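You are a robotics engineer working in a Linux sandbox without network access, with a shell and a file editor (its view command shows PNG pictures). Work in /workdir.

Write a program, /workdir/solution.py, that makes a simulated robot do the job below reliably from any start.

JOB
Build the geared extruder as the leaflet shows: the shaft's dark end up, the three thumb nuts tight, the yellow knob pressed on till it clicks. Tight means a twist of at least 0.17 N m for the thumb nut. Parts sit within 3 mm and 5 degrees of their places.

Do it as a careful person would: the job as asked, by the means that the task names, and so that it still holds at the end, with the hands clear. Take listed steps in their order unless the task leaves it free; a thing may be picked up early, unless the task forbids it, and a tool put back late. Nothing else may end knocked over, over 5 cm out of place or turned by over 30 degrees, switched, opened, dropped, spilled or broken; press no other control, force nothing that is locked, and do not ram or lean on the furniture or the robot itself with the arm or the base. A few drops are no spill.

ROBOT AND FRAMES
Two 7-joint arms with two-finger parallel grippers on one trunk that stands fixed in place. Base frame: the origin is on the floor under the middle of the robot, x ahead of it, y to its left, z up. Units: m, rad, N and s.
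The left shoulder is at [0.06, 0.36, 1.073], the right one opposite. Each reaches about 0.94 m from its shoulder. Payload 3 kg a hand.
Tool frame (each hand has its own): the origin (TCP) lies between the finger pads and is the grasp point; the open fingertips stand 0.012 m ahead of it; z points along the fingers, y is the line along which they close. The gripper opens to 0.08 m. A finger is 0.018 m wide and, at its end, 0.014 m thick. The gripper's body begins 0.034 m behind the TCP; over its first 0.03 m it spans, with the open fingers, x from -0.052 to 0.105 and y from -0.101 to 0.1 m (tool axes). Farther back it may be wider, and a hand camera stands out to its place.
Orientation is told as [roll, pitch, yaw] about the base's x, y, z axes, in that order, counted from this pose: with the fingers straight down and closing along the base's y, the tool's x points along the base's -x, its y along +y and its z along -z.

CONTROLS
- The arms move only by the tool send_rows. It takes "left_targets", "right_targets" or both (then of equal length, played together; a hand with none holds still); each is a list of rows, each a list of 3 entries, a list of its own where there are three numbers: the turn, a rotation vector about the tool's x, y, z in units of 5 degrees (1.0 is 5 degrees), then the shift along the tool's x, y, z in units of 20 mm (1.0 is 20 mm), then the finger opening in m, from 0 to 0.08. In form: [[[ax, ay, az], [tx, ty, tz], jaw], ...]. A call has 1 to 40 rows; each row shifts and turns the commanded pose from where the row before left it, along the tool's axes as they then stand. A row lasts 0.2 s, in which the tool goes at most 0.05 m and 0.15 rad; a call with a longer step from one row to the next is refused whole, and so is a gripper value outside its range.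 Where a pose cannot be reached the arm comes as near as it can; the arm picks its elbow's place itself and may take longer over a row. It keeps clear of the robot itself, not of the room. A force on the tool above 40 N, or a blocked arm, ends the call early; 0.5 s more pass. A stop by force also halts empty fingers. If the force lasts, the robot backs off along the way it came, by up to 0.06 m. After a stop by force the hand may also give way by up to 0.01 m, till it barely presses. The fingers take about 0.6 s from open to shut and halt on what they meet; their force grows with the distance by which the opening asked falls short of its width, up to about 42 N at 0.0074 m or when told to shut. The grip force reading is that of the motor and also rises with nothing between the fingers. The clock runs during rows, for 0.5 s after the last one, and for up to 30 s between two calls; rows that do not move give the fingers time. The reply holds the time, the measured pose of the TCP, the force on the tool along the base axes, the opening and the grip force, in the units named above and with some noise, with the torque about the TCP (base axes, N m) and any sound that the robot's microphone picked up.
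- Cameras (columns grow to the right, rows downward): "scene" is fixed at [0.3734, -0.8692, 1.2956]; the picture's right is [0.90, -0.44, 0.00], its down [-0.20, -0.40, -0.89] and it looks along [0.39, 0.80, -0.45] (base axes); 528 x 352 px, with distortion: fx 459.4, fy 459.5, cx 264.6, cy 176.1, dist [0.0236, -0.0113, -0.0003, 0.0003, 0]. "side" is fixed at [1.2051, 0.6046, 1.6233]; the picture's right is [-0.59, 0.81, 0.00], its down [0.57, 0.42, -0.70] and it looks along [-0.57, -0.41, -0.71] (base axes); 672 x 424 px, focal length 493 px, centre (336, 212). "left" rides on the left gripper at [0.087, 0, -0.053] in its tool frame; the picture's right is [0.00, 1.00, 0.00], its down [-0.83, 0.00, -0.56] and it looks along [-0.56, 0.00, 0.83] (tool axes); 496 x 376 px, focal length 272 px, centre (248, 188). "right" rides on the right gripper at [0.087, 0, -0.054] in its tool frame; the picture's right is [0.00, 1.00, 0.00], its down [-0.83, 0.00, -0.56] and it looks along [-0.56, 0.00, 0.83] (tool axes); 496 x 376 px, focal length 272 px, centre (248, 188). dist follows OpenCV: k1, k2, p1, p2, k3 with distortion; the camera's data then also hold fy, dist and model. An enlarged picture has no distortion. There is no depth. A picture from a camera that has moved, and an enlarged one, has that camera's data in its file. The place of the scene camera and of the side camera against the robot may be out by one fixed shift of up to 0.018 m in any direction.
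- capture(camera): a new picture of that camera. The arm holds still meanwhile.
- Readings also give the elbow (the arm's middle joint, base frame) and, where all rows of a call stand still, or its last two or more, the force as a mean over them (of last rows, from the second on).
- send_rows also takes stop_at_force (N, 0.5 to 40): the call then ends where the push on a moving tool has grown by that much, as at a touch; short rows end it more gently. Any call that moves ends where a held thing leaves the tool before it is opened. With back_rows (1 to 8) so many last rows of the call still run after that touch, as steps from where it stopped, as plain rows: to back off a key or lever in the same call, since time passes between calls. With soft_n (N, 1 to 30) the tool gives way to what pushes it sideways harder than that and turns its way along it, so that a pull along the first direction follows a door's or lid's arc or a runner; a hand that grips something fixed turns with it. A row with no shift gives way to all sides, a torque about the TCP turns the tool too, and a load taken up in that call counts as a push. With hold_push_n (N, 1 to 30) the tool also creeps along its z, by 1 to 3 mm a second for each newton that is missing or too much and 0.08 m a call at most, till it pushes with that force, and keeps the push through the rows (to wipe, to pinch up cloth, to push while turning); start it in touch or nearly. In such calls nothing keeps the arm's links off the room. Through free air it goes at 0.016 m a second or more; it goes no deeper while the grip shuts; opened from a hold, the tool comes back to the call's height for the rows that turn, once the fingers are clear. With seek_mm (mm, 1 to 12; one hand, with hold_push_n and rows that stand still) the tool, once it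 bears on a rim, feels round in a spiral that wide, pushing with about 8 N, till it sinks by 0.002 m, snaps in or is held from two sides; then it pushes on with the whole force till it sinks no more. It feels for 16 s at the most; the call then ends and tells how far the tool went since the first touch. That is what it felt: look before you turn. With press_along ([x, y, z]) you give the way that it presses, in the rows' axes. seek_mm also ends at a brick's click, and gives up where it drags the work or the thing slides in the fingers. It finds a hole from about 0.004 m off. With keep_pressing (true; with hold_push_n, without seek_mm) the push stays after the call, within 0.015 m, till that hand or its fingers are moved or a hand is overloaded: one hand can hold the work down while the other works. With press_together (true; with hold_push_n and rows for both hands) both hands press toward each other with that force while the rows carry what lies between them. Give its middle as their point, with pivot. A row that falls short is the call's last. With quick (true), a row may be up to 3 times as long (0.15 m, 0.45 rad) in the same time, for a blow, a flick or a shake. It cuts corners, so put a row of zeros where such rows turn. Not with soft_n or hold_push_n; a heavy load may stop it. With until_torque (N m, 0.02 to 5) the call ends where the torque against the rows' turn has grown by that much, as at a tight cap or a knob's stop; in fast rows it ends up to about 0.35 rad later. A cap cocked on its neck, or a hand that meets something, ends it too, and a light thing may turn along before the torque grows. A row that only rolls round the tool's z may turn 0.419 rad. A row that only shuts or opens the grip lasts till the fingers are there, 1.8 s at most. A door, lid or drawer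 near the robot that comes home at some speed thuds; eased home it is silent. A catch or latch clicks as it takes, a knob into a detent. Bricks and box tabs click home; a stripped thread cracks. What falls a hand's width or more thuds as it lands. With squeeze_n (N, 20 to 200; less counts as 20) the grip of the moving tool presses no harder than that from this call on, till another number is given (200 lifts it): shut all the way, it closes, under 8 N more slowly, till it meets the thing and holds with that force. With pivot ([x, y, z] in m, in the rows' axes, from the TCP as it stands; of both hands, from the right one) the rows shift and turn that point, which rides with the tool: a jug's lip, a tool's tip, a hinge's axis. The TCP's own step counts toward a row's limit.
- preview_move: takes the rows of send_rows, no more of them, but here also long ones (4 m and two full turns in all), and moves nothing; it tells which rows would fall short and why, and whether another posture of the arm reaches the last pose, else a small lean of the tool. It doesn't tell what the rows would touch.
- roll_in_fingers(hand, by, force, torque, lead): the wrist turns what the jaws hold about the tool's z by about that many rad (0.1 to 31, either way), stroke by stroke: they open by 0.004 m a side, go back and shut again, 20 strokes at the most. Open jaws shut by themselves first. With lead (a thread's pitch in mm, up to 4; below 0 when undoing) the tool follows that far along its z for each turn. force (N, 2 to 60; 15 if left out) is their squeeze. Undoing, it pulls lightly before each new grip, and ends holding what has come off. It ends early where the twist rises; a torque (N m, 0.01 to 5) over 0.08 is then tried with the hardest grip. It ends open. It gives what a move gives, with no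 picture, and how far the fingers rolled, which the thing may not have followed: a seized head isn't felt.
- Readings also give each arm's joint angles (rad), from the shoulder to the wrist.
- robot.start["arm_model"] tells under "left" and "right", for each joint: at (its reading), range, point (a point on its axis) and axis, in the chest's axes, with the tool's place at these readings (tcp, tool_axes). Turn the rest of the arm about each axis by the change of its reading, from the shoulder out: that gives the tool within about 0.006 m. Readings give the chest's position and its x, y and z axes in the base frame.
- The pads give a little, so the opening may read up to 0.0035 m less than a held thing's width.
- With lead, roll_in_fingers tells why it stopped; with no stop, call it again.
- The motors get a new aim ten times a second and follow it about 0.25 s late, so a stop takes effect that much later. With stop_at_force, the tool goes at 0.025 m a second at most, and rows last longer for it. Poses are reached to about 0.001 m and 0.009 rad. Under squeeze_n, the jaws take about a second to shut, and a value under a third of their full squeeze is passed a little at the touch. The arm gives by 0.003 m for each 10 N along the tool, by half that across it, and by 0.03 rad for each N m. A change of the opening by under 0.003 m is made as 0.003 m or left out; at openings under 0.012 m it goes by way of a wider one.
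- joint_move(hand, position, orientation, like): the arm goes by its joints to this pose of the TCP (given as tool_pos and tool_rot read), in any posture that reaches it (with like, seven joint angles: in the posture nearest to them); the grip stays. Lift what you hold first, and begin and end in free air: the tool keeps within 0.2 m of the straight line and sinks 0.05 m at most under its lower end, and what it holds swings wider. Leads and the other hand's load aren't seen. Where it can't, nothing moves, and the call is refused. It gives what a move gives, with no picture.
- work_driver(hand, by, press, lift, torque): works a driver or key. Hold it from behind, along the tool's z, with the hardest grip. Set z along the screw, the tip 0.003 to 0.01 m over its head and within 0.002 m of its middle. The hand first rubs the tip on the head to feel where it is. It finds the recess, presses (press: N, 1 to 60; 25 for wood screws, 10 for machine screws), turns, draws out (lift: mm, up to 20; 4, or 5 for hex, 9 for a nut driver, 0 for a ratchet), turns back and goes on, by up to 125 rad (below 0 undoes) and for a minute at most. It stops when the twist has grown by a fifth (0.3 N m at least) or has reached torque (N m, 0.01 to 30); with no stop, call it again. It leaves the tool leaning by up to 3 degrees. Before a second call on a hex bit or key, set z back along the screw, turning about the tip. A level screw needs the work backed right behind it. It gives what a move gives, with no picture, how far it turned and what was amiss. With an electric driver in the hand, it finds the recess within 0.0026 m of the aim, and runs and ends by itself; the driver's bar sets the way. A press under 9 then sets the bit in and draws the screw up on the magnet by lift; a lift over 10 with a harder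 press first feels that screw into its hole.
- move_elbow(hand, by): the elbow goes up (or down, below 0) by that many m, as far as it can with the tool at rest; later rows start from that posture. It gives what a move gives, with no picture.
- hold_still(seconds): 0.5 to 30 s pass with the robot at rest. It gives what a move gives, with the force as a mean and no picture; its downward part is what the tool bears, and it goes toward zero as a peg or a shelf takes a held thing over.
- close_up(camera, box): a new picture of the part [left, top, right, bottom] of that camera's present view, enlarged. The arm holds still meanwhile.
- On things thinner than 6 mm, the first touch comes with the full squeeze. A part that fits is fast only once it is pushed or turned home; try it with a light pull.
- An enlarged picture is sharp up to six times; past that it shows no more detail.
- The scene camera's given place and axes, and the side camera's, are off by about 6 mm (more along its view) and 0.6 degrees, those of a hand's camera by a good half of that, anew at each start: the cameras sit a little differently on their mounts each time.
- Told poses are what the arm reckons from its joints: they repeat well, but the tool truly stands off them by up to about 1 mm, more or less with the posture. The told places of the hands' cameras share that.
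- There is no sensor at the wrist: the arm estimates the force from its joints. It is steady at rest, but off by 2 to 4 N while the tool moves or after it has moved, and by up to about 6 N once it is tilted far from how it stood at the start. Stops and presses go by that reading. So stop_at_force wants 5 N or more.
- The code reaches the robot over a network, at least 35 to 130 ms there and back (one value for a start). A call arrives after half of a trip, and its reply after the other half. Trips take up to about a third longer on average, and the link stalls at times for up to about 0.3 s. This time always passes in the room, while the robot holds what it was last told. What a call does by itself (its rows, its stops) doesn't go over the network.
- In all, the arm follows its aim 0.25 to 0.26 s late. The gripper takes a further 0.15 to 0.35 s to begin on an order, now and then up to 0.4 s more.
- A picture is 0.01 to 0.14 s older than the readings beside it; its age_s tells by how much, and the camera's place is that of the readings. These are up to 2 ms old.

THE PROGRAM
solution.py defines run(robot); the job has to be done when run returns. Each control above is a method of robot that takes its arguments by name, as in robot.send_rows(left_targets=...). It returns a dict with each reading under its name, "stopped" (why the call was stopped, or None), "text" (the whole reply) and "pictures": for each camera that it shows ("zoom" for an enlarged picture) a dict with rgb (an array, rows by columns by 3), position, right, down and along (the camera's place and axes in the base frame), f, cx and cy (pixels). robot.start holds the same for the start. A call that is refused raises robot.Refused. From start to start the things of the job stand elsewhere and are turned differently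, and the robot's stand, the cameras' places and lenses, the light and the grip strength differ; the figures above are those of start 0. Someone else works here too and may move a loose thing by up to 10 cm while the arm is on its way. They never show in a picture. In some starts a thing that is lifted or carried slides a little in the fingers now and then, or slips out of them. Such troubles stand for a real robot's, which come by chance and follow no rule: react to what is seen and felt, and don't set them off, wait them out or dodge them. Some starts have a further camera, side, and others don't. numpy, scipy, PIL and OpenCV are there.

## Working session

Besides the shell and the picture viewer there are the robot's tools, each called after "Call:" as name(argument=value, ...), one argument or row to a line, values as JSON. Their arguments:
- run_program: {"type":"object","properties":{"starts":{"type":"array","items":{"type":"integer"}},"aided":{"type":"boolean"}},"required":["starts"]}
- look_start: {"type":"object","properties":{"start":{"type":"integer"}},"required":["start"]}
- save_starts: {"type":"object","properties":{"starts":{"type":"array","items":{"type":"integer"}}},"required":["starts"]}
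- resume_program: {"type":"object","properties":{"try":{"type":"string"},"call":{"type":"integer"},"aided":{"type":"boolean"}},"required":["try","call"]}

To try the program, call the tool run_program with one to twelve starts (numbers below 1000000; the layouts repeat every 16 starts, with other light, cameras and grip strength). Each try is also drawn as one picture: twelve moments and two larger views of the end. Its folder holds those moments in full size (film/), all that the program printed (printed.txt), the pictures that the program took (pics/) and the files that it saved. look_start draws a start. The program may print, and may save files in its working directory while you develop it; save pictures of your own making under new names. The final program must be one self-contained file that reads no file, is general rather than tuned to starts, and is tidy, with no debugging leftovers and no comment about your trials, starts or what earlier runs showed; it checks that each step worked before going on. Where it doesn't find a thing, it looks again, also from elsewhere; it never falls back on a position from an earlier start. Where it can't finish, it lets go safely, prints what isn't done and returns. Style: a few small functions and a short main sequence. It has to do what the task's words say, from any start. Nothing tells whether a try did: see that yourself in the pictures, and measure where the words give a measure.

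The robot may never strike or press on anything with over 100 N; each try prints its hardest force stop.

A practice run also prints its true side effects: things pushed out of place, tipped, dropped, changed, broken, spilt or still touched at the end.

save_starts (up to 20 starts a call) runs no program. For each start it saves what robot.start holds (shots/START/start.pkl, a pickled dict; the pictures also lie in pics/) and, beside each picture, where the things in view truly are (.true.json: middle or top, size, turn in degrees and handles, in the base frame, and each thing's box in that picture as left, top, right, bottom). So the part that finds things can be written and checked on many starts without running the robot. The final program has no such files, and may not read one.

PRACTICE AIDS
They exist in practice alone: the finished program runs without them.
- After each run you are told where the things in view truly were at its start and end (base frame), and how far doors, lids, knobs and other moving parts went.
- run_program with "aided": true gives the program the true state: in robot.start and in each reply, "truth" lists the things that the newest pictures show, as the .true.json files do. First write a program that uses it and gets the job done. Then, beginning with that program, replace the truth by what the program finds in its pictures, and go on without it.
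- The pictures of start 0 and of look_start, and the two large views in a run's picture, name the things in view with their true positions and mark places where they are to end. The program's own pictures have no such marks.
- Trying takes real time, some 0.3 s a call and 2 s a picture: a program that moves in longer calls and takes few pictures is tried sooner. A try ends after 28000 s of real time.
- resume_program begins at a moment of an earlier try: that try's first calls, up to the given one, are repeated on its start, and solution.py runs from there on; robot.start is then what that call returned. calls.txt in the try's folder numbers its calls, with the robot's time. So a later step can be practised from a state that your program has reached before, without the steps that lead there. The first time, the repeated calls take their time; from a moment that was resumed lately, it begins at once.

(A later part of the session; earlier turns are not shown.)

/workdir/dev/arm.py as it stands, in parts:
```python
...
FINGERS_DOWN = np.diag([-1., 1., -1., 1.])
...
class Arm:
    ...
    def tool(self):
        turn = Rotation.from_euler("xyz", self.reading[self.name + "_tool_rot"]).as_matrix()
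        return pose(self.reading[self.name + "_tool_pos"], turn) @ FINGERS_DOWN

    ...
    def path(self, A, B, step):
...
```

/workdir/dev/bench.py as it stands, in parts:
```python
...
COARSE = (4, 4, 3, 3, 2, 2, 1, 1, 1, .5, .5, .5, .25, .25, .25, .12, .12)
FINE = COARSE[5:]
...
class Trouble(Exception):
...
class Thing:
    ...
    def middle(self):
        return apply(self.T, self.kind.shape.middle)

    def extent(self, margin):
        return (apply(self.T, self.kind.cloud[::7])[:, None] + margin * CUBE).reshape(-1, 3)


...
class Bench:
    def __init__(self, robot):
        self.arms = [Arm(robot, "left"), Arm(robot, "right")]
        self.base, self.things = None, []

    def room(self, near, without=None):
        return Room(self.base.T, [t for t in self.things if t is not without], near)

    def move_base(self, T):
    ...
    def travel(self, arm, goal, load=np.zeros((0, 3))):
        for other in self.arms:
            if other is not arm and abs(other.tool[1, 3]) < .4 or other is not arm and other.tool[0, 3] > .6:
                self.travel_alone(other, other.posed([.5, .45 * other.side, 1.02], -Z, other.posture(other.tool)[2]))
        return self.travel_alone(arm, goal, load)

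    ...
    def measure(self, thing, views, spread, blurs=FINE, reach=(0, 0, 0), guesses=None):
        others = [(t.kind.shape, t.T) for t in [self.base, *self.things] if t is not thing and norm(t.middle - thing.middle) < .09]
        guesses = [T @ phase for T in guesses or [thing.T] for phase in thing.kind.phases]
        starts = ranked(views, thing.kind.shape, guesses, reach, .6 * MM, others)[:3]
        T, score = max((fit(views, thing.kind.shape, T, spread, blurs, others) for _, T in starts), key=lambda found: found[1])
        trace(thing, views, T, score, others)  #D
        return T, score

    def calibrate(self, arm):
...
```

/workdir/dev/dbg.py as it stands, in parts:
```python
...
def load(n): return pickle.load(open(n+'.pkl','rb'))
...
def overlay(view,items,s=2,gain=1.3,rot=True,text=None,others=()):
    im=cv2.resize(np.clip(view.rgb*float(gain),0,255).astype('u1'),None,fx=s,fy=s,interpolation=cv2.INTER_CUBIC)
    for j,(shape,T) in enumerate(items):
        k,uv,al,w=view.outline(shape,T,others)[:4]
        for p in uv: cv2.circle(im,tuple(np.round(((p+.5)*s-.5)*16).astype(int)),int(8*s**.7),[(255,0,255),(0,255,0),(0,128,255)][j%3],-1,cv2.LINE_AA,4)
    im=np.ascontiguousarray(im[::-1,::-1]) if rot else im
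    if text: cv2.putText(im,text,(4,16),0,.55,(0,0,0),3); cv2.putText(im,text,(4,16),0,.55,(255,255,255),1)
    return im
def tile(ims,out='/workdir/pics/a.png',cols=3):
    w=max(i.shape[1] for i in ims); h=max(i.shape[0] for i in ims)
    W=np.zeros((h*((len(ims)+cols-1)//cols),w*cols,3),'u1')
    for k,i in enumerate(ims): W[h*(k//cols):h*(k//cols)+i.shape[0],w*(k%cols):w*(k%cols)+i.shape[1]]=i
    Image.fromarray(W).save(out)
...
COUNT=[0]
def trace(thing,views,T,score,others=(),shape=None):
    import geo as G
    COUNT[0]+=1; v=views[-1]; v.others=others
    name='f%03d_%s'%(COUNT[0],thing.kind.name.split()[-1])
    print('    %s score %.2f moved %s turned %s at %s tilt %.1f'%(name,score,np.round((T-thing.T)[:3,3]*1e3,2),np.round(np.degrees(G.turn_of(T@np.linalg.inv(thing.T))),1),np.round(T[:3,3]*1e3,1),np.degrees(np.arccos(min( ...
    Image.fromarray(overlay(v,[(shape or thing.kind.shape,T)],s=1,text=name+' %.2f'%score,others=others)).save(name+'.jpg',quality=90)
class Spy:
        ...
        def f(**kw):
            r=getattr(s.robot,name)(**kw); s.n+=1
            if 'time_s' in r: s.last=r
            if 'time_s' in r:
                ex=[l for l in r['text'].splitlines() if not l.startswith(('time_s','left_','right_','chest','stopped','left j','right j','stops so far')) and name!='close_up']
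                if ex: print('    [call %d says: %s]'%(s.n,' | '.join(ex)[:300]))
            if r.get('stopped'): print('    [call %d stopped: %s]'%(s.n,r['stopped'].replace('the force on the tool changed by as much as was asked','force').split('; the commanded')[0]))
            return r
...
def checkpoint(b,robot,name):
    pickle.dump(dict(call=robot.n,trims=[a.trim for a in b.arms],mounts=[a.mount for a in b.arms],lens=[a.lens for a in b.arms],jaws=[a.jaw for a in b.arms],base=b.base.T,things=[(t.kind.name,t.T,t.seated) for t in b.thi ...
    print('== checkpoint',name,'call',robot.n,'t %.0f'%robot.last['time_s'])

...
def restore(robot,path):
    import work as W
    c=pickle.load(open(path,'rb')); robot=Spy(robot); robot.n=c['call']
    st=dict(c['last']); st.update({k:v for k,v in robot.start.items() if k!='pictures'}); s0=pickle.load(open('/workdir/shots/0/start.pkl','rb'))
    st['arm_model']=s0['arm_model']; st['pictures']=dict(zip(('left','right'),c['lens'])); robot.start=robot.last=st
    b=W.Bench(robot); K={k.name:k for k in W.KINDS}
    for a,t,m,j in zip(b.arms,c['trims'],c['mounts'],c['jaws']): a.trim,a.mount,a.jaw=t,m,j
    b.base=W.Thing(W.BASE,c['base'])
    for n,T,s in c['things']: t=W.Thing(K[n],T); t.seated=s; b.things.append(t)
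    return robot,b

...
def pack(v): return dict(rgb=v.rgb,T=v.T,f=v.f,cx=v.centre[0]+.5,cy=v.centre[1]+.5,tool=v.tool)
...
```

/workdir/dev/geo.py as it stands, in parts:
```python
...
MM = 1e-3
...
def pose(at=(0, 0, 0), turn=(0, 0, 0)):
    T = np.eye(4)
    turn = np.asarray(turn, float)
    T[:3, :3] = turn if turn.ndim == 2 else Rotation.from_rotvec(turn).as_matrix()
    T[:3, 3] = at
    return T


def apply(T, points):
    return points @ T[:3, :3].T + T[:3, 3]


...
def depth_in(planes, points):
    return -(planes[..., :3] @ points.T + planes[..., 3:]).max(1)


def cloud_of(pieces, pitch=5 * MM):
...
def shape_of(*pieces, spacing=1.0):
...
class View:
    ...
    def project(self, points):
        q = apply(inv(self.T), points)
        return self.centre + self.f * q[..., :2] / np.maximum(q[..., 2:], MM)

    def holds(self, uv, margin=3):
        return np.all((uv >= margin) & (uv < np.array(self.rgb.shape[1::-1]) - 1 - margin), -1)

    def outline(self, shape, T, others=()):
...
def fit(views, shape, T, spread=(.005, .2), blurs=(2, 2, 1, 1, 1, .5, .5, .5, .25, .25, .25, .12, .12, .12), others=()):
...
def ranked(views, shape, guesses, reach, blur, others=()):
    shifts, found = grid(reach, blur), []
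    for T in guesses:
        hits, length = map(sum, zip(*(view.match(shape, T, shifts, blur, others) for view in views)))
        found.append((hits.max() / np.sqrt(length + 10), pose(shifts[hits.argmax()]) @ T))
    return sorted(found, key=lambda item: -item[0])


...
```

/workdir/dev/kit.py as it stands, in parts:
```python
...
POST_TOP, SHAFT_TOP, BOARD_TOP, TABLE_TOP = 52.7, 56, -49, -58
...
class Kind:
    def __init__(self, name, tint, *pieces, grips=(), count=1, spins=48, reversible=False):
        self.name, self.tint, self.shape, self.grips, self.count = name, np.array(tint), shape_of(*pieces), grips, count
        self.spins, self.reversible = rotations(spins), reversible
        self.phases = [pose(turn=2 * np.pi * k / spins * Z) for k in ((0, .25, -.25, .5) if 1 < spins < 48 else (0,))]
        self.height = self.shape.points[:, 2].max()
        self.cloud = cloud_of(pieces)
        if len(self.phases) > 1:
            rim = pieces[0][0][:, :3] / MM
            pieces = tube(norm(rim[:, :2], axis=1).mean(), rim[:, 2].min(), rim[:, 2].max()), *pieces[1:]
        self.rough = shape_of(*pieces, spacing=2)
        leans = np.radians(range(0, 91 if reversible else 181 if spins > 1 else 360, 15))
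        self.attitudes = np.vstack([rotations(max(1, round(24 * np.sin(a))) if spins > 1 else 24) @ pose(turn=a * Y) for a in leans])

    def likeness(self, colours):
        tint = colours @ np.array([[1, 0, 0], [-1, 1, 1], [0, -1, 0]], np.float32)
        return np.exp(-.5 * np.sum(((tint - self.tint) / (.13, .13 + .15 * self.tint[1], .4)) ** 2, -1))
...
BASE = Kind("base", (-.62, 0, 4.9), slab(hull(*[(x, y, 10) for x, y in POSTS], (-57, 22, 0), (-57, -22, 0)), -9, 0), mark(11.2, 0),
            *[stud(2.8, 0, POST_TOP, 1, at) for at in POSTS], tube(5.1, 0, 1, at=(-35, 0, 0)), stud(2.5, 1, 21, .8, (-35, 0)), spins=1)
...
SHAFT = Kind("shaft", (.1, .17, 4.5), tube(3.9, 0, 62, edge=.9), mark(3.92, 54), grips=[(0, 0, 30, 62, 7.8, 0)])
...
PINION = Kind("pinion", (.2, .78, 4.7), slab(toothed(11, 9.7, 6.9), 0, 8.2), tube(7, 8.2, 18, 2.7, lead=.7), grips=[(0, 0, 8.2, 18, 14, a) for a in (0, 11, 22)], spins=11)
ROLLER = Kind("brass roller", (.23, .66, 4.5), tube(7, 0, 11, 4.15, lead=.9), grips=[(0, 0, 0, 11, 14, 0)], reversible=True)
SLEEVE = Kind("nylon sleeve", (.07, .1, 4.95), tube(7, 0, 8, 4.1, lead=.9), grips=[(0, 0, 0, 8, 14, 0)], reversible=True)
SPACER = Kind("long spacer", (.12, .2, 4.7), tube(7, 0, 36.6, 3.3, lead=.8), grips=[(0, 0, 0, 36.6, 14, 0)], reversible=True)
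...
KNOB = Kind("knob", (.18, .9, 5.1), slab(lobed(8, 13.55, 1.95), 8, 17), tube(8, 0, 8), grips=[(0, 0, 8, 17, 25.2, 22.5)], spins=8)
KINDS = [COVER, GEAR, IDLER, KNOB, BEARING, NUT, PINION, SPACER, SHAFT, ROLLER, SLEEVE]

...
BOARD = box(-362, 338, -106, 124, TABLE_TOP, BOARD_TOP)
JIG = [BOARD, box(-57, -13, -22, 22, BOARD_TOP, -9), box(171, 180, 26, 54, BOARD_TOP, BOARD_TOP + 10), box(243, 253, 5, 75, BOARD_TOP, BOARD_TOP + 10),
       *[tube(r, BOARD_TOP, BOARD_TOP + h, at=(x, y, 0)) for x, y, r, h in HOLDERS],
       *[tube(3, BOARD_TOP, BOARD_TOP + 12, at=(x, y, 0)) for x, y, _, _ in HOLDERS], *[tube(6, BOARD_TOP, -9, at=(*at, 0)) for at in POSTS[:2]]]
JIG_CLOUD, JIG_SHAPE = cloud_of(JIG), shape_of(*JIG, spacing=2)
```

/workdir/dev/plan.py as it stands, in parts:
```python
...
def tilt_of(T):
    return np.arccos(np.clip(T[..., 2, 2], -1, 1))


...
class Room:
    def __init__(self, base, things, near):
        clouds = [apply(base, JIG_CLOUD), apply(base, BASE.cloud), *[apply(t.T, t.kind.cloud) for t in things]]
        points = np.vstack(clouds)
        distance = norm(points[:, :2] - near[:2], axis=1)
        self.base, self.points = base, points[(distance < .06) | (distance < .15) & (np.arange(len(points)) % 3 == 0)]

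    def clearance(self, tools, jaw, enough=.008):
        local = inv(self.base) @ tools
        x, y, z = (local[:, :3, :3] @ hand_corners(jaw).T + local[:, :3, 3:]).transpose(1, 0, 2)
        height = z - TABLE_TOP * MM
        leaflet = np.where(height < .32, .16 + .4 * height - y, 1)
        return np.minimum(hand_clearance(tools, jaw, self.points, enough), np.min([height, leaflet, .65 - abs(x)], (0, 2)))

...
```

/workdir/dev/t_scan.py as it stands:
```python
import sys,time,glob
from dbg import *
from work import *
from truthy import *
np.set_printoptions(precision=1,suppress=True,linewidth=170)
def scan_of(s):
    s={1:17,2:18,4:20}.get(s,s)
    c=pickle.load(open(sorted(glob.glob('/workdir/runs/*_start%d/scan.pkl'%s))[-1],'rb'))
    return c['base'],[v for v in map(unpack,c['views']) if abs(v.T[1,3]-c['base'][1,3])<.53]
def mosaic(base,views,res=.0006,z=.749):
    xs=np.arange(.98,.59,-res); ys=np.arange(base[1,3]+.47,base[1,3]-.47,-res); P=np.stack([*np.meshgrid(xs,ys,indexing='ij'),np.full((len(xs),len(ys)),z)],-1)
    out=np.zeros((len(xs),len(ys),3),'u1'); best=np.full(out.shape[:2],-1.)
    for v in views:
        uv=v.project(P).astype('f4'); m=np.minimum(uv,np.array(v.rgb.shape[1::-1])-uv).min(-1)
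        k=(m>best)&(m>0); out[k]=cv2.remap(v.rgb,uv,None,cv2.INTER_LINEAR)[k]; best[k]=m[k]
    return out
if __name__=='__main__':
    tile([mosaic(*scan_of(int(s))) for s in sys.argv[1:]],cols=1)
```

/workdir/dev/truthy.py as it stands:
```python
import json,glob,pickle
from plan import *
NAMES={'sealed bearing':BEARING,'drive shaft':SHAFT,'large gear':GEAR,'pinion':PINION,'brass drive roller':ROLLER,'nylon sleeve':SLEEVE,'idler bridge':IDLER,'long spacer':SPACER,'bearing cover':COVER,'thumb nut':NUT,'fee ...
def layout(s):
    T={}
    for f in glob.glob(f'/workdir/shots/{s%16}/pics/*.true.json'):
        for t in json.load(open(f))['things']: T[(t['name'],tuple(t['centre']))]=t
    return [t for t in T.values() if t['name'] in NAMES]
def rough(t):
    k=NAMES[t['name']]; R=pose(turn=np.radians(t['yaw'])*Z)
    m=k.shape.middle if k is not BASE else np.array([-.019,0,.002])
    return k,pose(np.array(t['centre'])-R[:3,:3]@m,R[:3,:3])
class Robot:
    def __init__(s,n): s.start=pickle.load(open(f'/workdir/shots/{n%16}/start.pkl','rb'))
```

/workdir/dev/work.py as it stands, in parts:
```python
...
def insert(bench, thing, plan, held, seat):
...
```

```bash
cd /workdir/dev; cat > sight.py <<'E'
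from bench import *
from scipy.ndimage import gaussian_filter, maximum_filter
from dbg import keep_views  #D

STATIONS = np.arange(-.455, .46, .13)
CELL, CHANCE = 1.5 * MM, .3
FLOOR = np.stack(np.broadcast_arrays(*np.meshgrid(np.arange(-.52, .52, CELL), np.arange(-.2, .17, CELL)), BOARD_TOP * MM), -1)
Sighting = namedtuple("Sighting", "weight score T")


def overhead(bench, x, y, z, arm=None):
    arm = arm or bench.arms[int(y <= 0)]
    arm.jaw = .08
    bench.travel(arm, pose((x, y, z), .14 * Y) @ FINGERS_DOWN)
    return arm


def patch(x0, x1, y, width):
    return np.array(list(product((x0, x1), (y - width / 2, y + width / 2), (.75,))))


def find_base(bench):
    for y in (-.05, .05, -.2, .2):
        view = bench.view(overhead(bench, .71, y, 1.04), patch(.68, .92, y, .46))
        guesses = [pose((.8, y, .8), a * Z) for a in np.radians(range(-120, -59, 6))]
        starts = ranked([view], BASE.shape, guesses, (.1, .2, 0), 3 * MM)[:3]
        T, score = max((fit([view], BASE.shape, T, (.006, .006, .01, .01, .01, .1), COARSE) for _, T in starts), key=lambda found: found[1])
        trace(Thing(BASE, T), [view], T, score)  #D
        if score > .5:
            return Thing(BASE, T)
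    raise Trouble("the extruder base is not in sight")


def scan(bench):
    views = []
    for y in sorted(STATIONS + bench.base.T[1, 3], key=lambda y: (y < 0, -abs(y))):
        arm = overhead(bench, .71, y, 1.04)
        views += [bench.view(arm, patch(x0, x1, y, .3)) for x0, x1 in ((.6, .8), (.76, .97))]
    return views


def spots_of(kind, views, floor):
    clue = seen = 0
    for view in views:
        uv = view.project(floor + 4 * MM * Z).astype(np.float32)
        flat = cv2.remap(view.log, uv, None, cv2.INTER_LINEAR, borderMode=cv2.BORDER_REPLICATE)
        slope = (cv2.Sobel(flat, -1, 1, 0) + 1j * cv2.Sobel(flat, -1, 0, 1)) / 8
        energy = (abs(slope) ** 2).sum(2)
        soft = energy + .06 ** 2
        corner = gaussian_filter(energy / soft, 3) - abs(gaussian_filter((slope ** 2).sum(2) / soft, 3))
        clue, seen = clue + corner * view.holds(uv, 8) * np.sqrt(kind.likeness(flat)), seen + view.holds(uv, 8)
    clue = gaussian_filter(clue * (seen > 1) / np.maximum(seen, 1), kind.shape.radius / 3 / CELL)
    peaks = (clue == maximum_filter(clue, 11)) & (clue > 0)
    return floor[peaks][np.argsort(-clue[peaks])]


def locate(views, kind, spot, reach, others, blurs):
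    def fitted(shape, guesses, spread, blurs):
        fits = [fit(views, shape, T, spread, blurs, others) for T in guesses]
        lengths = [np.mean([v.outline(shape, T, others)[3].sum() for v in views]) for T, _ in fits]
        return sorted((Sighting((score - CHANCE) * n, score, T) for (T, score), n in zip(fits, lengths)), key=lambda s: -s.weight)

    guesses = [pose(spot - apply(A, kind.shape.middle) * (1, 1, 0) - apply(A, kind.cloud)[:, 2].min() * Z) @ A for A in kind.attitudes]
    guesses = [T for _, T in ranked(views[:3], kind.rough, guesses, (reach, reach, .0105), max(1.5 * MM, reach / 14))[:16]]
    guesses = [s.T @ phase for s in fitted(kind.rough, guesses, (.004, .2), COARSE[3:9])[:4] for phase in kind.phases]
    weight, score, T = fitted(kind.shape, guesses, (.003, .1), blurs)[0]
    colours = np.vstack([v.colours(kind.shape, T) for v in views])
    likeness = kind.likeness(np.median(colours, 0)) if len(colours) else 0
    locate.likeness = likeness  #D
    return Sighting(weight * likeness, score * min(1, likeness / .3), T)


def inspect(bench, thing):
    x, y, _ = thing.middle
    arm, x = bench.arms[int(y <= 0)], min(x, .8)
    stands = [(x - .1, y - .07), (x, y), (x - .1, y + .07)]
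    views = [bench.view(overhead(bench, *stand, bench.base.T[2, 3] + .12, arm), thing.extent(.016))
             for stand in stands[::1 if arm.tool[1, 3] < y else -1]]
    spot = np.r_[thing.middle[:2], max(apply(thing.T, thing.kind.cloud)[:, 2].min(), bench.base.T[2, 3] + BOARD_TOP * MM)]
    found = locate(views, thing.kind, spot, .009, bench.neighbours(thing), FINE)
    keep_views(thing, views, found, locate.likeness, bench.neighbours(thing))  #D
    thing.T = found.T
    return found.score > .45


def is_taken(bench, point):
    return any(norm((apply(t.T, t.kind.cloud) - point)[:, :2], axis=1).min() < .006 for t in [bench.base, *bench.things])


def sightings(bench, kind, views):
    found = []
    for spot in spots_of(kind, views, apply(bench.board, FLOOR)):
        near = sorted((v for v in views if v.holds(v.project(spot), 10)), key=lambda v: norm(v.project(spot) - v.centre))[:4]
        if len(near) > 1 and not is_taken(bench, spot):
            found.append(locate(near, kind, spot, kind.shape.radius, bench.neighbours(Thing(kind, pose(spot))), FINE[1:-2]))
            if len(found) >= 24 or found[-1].weight > kind.sure:
                yield from sorted(found, key=lambda s: -s.weight)[:6]


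def survey(bench):
    views = scan(bench)
    keep_views(bench.base, views)  #D
    for kind in KINDS:
        for thing in sightings(bench, kind, views):
            pass
E
python - <<'E'
s=open('sight.py').read()
i=s.index('def sightings(')
s=s[:i]+'''def sightings(bench, kind, views):
    spots = spots_of(kind, views, apply(bench.board, FLOOR))
    for _ in range(4):
        spots, found = [spot for spot in spots if not is_taken(bench, spot)], []
        while spots and len(found) < kind.count + 5 and sum(s.score > .55 and tilt_of(s.T) < .2 for s in found) < bench.missing(kind):
            spot = spots.pop(0)
            near = sorted((v for v in views if v.holds(v.project(spot), 10)), key=lambda v: norm(v.project(spot) - v.centre))[:4]
            if near:
                found.append(locate(near, kind, spot, kind.shape.radius, bench.neighbours(Thing(kind, pose(spot))), FINE[1:-2]))
        yield from (Thing(kind, s.T) for s in sorted(found, key=lambda s: -s.weight) if s.score > .33)


def survey(bench):
    views = scan(bench)
    keep_views(bench.base, views)  #D
    for kind in KINDS:
        for thing in sightings(bench, kind, views) if bench.missing(kind) else ():
            if not is_taken(bench, thing.middle) and inspect(bench, thing):
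                bench.things.append(thing)
                if not bench.missing(kind):
                    break
'''
open('sight.py','w').write(s)
s=open('bench.py').read()
s=s.replace('''        self.base, self.things = None, []

    def room(self, near, without=None):
        return Room(self.base.T, [t for t in self.things if t is not without], near)
''','''        self.base, self.heading, self.things = None, None, []

    @property
    def board(self):
        return self.base.T if self.heading is None else pose(self.base.T[:3, 3], self.heading)

    def missing(self, kind):
        return kind.count - sum(t.kind is kind for t in self.things)

    def room(self, near, without=None):
        return Room(self.board, [t for t in [self.base, *self.things] if t is not without], near)

    def neighbours(self, thing):
        shapes = [(t.kind.shape, t.T) for t in [self.base, *self.things] if t is not thing] + [(shape, self.board) for shape in FIXTURES]
        return [(shape, T) for shape, T in shapes if norm(apply(T, shape.middle) - thing.middle) < 1.5 * shape.radius + thing.kind.shape.radius]
''')
s=s.replace('''        others = [(t.kind.shape, t.T) for t in [self.base, *self.things] if t is not thing and norm(t.middle - thing.middle) < .09]
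''','''        others = self.neighbours(thing) if thing is not self.base else ()
''')
open('bench.py','w').write(s)
s=open('plan.py').read()
s=s.replace('''    def __init__(self, base, things, near):
        clouds = [apply(base, JIG_CLOUD), apply(base, BASE.cloud), *[apply(t.T, t.kind.cloud) for t in things]]
        points = np.vstack(clouds)
''','''    def __init__(self, board, things, near):
        points = np.vstack([apply(board, JIG_CLOUD), *[apply(t.T, t.kind.cloud) for t in things]])
''').replace("self.base, self.points = base, points","self.board, self.points = board, points").replace("local = inv(self.base) @ tools","local = inv(self.board) @ tools")
open('plan.py','w').write(s)
s=open('kit.py').read()
s=s.replace("JIG_CLOUD, JIG_SHAPE = cloud_of(JIG), shape_of(*JIG, spacing=2)","JIG_CLOUD, FIXTURES = cloud_of(JIG), [shape_of(piece, spacing=50) for piece in JIG[1:]]")
open('kit.py','w').write(s)
s=open('dbg.py').read()
s+='''
def crop(v,shape,T,text,others=(),size=200):
    im=overlay(v,[(shape,T)],s=1,others=others); h,w=im.shape[:2]; im=cv2.resize(im[:,(w-h)//2:(w+h)//2],(size,size),interpolation=cv2.INTER_AREA); cv2.putText(im,text,(2,12),0,.4,(255,255,255),1); return im
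def keep_views(thing,views,found=None,likeness=0,others=()):
    import geo as G
    COUNT[0]+=1; name='v%03d_%s'%(COUNT[0],thing.kind.name.split()[-1] if found else 'scan')
    pickle.dump(dict(views=[pack(v) for v in views],T=thing.T,base=thing.T,kind=thing.kind.name,found=found and tuple(found)),open(name+'.pkl','wb'))
    if found:
        T=found.T; print('    %s score %.2f like %.2f weight %.0f at %s tilt %.1f low %.1f'%(name,found.score,likeness,found.weight,np.round(G.apply(T,thing.kind.shape.middle)*1e3,1),np.degrees(np.arccos(min(1,T[2,2]))),G.apply(T,thing.kind.cloud)[:,2].min()*1e3-740))
        Image.fromarray(np.hstack([crop(v,thing.kind.shape,T,name+' %.2f'%found.score,others) for v in views])).save(name+'.jpg',quality=90)
'''
s=s.replace("base=b.base.T,things","base=b.base.T,heading=b.heading,things").replace("b.base=W.Thing(W.BASE,c['base'])","b.base=W.Thing(W.BASE,c['base']); b.heading=c.get('heading')")
open('dbg.py','w').write(s)
E
cat > t_surv.py <<'E'
from t_scan import *
import sight
for s in map(int,sys.argv[1:]):
    base,views=scan_of(s); t0=time.time(); b=Bench(Robot(s)); b.base=Thing(BASE,base); ref=pickle.load(open('/tmp/ref%d.pkl'%s,'rb')); log=[]
    def inspect(b,t):
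        R=[T for n,T,_,_ in ref if n==t.kind.name]; d=[norm(apply(T,t.kind.shape.middle)-t.middle) for T in R]; j=np.argmin(d)
        log.append(t.kind.name.split()[-1][:4]+('%.0f'%(d[j]/MM) if d[j]<.009 else '!'))
        if d[j]<.009: t.T=R[j]; return True
    sight.inspect=inspect; sight.scan=lambda b:views; sight.keep_views=lambda *a:0
    survey(b); print(s,' '.join(log),'MISSING',[k.name for k in KINDS if b.missing(k)],'%.0fs'%(time.time()-t0),flush=True)
E
(python t_surv.py 0 1 2 3 4 5 6 7 > /tmp/p1.txt &  python t_surv.py 8 9 10 11 12 13 14 15 > /tmp/p2.txt; wait); cat /tmp/p1.txt /tmp/p2.txt
```

```text
Still running in the background as job /tmp/bash_jobs.1000/00262ddf5d6a (pid 4777).
```

```bash
cat /tmp/p1.txt /tmp/p2.txt
```

```text
0 cove0 gear0 brid2 knob3 bear0 bear1 bear0 nut5 nut1 nut0 pini0 spac0 shaf1 roll0 slee0 MISSING [] 51s
1 cove1 gear0 brid0 knob0 bear0 bear0 bear1 nut0 nut0 nut0 pini1 spac0 shaf1 roll1 slee! slee! slee0 MISSING [] 78s
2 cove1 gear0 brid0 knob0 bear0 bear0 bear0 nut0 nut0 nut0 pini0 spac0 shaf0 roll0 slee0 MISSING [] 81s
3 cove0 gear0 brid0 knob1 bear0 bear0 bear0 nut0 nut0 nut0 pini1 spac0 shaf1 roll0 slee0 MISSING [] 91s
4 cove1 gear0 brid0 knob0 bear0 bear0 bear0 nut0 nut0 nut0 pini0 spac0 shaf1 roll0 slee! slee! slee0 MISSING [] 59s
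5 cove0 gear1 brid0 knob0 bear0 bear0 bear0 nut0 nut0 nut0 pini0 spac0 shaf1 roll0 slee! slee! slee! slee0 MISSING [] 102s
6 cove0 gear0 brid0 knob0 bear0 bear0 bear0 nut0 nut0 nut0 pini0 spac! spac! spac! spac! spac! spac3 shaf0 roll0 slee! slee! slee1 MISSING [] 100s
7 cove0 gear1 brid0 knob0 bear0 bear1 bear1 nut0 nut0 nut0 pini0 spac1 shaf0 roll0 slee! slee1 MISSING [] 50s
8 cove0 gear0 brid0 knob1 bear0 bear0 bear0 nut0 nut0 nut! nut0 pini0 spac! spac! spac! spac! spac! spac! spac! spac! spac! spac! spac! shaf0 roll0 slee0 MISSING ['long spacer'] 73s
9 cove0 gear1 brid0 knob1 bear0 bear1 bear0 nut0 nut0 nut0 pini0 spac! spac! spac! spac! spac! spac1 shaf1 roll1 slee! slee1 MISSING [] 63s
10 cove1 gear0 brid0 knob0 bear0 bear2 bear0 nut5 nut0 nut0 pini2 spac0 shaf0 roll0 slee0 MISSING [] 63s
11 cove0 gear0 brid0 knob0 bear0 bear1 bear0 nut0 nut0 nut0 pini1 spac! spac0 shaf1 roll0 slee0 MISSING [] 105s
12 cove0 gear0 brid0 knob0 bear0 bear1 bear0 nut0 nut0 nut0 pini0 spac1 shaf1 roll1 slee1 MISSING [] 57s
13 cove0 gear0 brid0 knob0 bear0 bear0 bear1 nut0 nut0 nut0 pini5 spac0 shaf1 roll0 slee0 MISSING [] 97s
14 cove0 gear0 brid0 knob0 bear0 bear0 bear0 nut0 nut0 nut0 pini3 spac1 shaf0 roll0 slee0 MISSING [] 67s
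15 cove1 gear0 brid0 knob0 bear0 bear0 bear2 nut0 nut0 nut0 pini0 spac! spac! spac! spac! spac1 shaf0 roll0 slee! slee0 MISSING [] 58s
```

```bash
cd /workdir/dev; cat > t_one.py <<'E'
from t_scan import *
import sight
name=sys.argv[1]; ims=[]
for s in map(int,sys.argv[2:]):
    base,views=scan_of(s); t0=time.time(); b=Bench(Robot(s)); b.base=Thing(BASE,base); ref=pickle.load(open('/tmp/ref%d.pkl'%s,'rb')); log=[]
    K={k.name:k for k in KINDS}; kind=[k for k in KINDS if name in k.name][0]
    b.things=[Thing(K[n],T) for n,T,_,_ in ref if KINDS.index(K[n])<KINDS.index(kind)]
    R=[apply(T,kind.shape.middle) for n,T,_,_ in ref if n==kind.name]
    for spot in [p for p in spots_of(kind,views,apply(b.board,FLOOR)) if not is_taken(b,p)][:9]:
        near = sorted((v for v in views if v.holds(v.project(spot), 10)), key=lambda v: norm(v.project(spot) - v.centre))[:4]
        o=b.neighbours(Thing(kind, pose(spot))); f=locate(near, kind, spot, kind.shape.radius,o, FINE[1:-2]); m=apply(f.T,kind.shape.middle)
        v=near[0]; im=overlay(v,[(kind.shape,f.T)],s=2,others=o,rot=False); n=60; u,w=((v.project(m)+.5)*2).astype(int); im=np.pad(im,((2*n,2*n),(2*n,2*n),(0,0)))[max(0,w+n):w+3*n,max(0,u+n):u+3*n][::-1,::-1]
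        im=cv2.resize(np.ascontiguousarray(im),(150,150)); cv2.putText(im,'%d w%.0f s%.2f d%.0f'%(s,f.weight,f.score,min(norm(m-r) for r in R)/MM),(2,12),0,.4,(255,255,255),1); cv2.putText(im,'t%d z%d n%d'%(np.degrees(tilt_of(f.T)),(apply(f.T,kind.cloud)[:,2].min()-.74)/MM,len(near)),(2,144),0,.4,(255,255,255),1); ims.append(im)
tile(ims,cols=9)
E
python t_one.py spacer 8 9 11 6
```

```text
(no output)
```

View /workdir/pics/a.png

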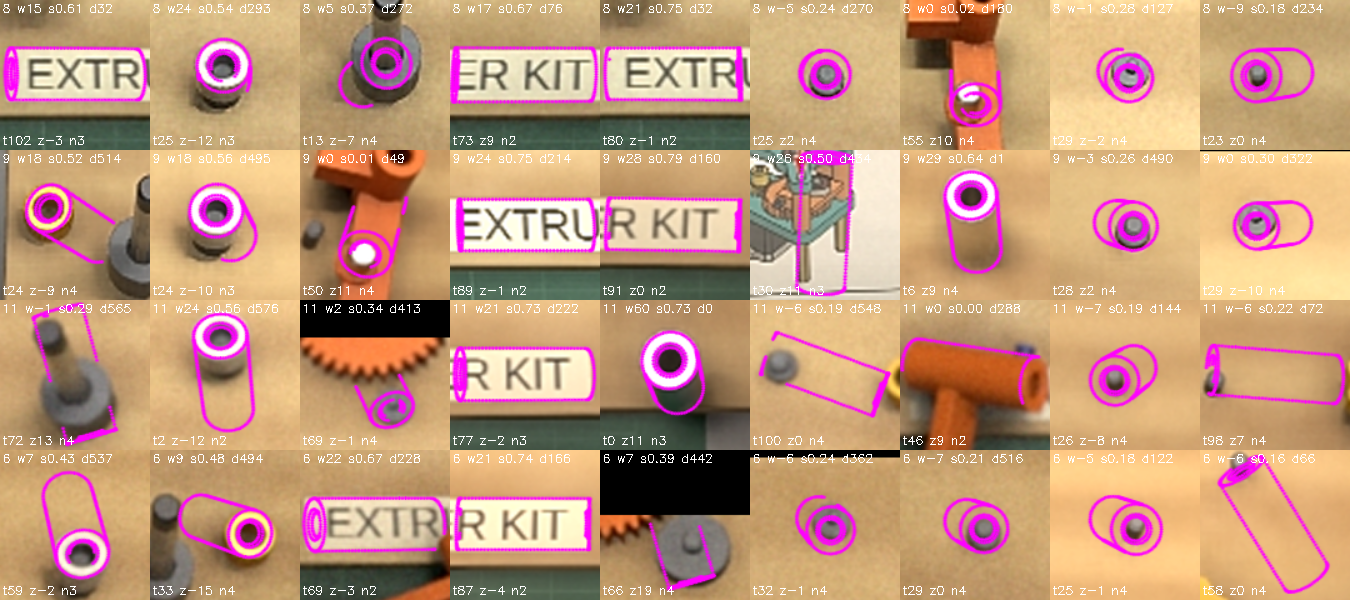

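```bash
cd /workdir/dev; python - <<'E'
s=open('sight.py').read()
i=s.index('def locate('); j=s.index('def is_taken(')
s=s[:i]+'''def locate(bench, views, kind, spot, reach, blurs):
    others = bench.neighbours(Thing(kind, pose(spot)))

    def rate(shape, T, score):
        cloud = apply(inv(bench.board) @ T, kind.cloud)
        sunk = max(depth_in(BOARD[1][None], cloud).max(), TABLE_TOP * MM - cloud[:, 2].min())
        score *= np.clip(2.5 - sunk / .0025, 0, 1)
        return Sighting((score - CHANCE) * np.mean([v.outline(shape, T, others)[3].sum() for v in views]), score, T)

    def fitted(shape, guesses, spread, blurs):
        return sorted((rate(shape, *fit(views, shape, T, spread, blurs, others)) for T in guesses), key=lambda s: -s.weight)

    guesses = pose(spot) @ kind.attitudes
    guesses = [T for _, T in ranked(views[:3], kind.rough, guesses, (reach, reach, .0105), max(1.5 * MM, reach / 14))]
    guesses = guesses[:14] + [T for T in guesses[14:] if tilt_of(T) < .1][:2]
    guesses = [s.T @ phase for s in fitted(kind.rough, guesses, (.004, .2), COARSE[3:9])[:4] for phase in kind.phases]
    weight, score, T = fitted(kind.shape, guesses, (.003, .1), blurs)[0]
    colours = np.vstack([v.colours(kind.shape, T) for v in views])
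    likeness = kind.likeness(np.median(colours, 0)) if len(colours) else 0
    locate.likeness = likeness  #D
    return Sighting(weight * likeness, score * min(1, likeness / .3), T)


def inspect(bench, thing):
    x, y, _ = thing.middle
    arm, x = bench.arms[int(y <= 0)], min(x, .8)
    stands = [(x - .1, y - .07), (x, y), (x - .1, y + .07)]
    views = [bench.view(overhead(bench, *stand, bench.base.T[2, 3] + .12, arm), thing.extent(.016))
             for stand in stands[::1 if arm.tool[1, 3] < y else -1]]
    spot = np.r_[thing.middle[:2], max(apply(thing.T, thing.kind.cloud)[:, 2].min(), bench.base.T[2, 3] + BOARD_TOP * MM)]
    found = locate(bench, views, thing.kind, spot, .009, FINE)
    keep_views(thing, views, found, locate.likeness, bench.neighbours(thing))  #D
    thing.T = found.T
    return found.score > .45


'''+s[j:]
s=s.replace("locate(near, kind, spot, kind.shape.radius, bench.neighbours(Thing(kind, pose(spot))), FINE[1:-2])","locate(bench, near, kind, spot, kind.shape.radius, FINE[1:-2])")
open('sight.py','w').write(s)
s=open('kit.py').read()
s=s.replace('''pose(turn=a * Y) for a in leans])
''','''pose(turn=a * Y) for a in leans])
        for A in self.attitudes:
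            A[:3, 3] = -np.r_[apply(A, self.shape.middle)[:2], apply(A, self.cloud)[:, 2].min()]
''')
s=s.replace("NUT, PINION, SPACER, SHAFT, ROLLER, SLEEVE]","NUT, PINION, ROLLER, SLEEVE, SHAFT, SPACER]")
open('kit.py','w').write(s)
E
cat > ../solution.py <<'E'
import sys,time; sys.path.insert(0,'/workdir/dev')
from dbg import *
from work import *
np.set_printoptions(precision=2,suppress=True,linewidth=190)
def run(robot):
    sys.stdout=open('log.txt','w',buffering=1); print(time.strftime('%X'))
    robot=Spy(robot); b=Bench(robot)
    b.base=find_base(b)
    for a in b.arms[::-1]: b.calibrate(a)
    b.heading=b.base.T[:3,:3]
    survey(b); print('missing',[k.name for k in KINDS if b.missing(k)])
    checkpoint(b,robot,0); print(time.strftime('%X'),time.process_time())
E
(python t_surv.py 8 > /tmp/p1.txt &  python t_surv.py 6 > /tmp/p2.txt; wait); cat /tmp/p1.txt /tmp/p2.txt
```

```text
8 cove0 gear0 brid0 knob1 bear0 bear0 bear0 nut0 nut0 nut! nut0 pini0 roll0 slee0 shaf0 spac0 MISSING [] 45s
6 cove0 gear0 brid0 knob0 bear0 bear0 bear0 nut0 nut0 nut0 pini0 roll0 slee1 shaf0 spac! spac! spac! spac3 MISSING [] 88s
```

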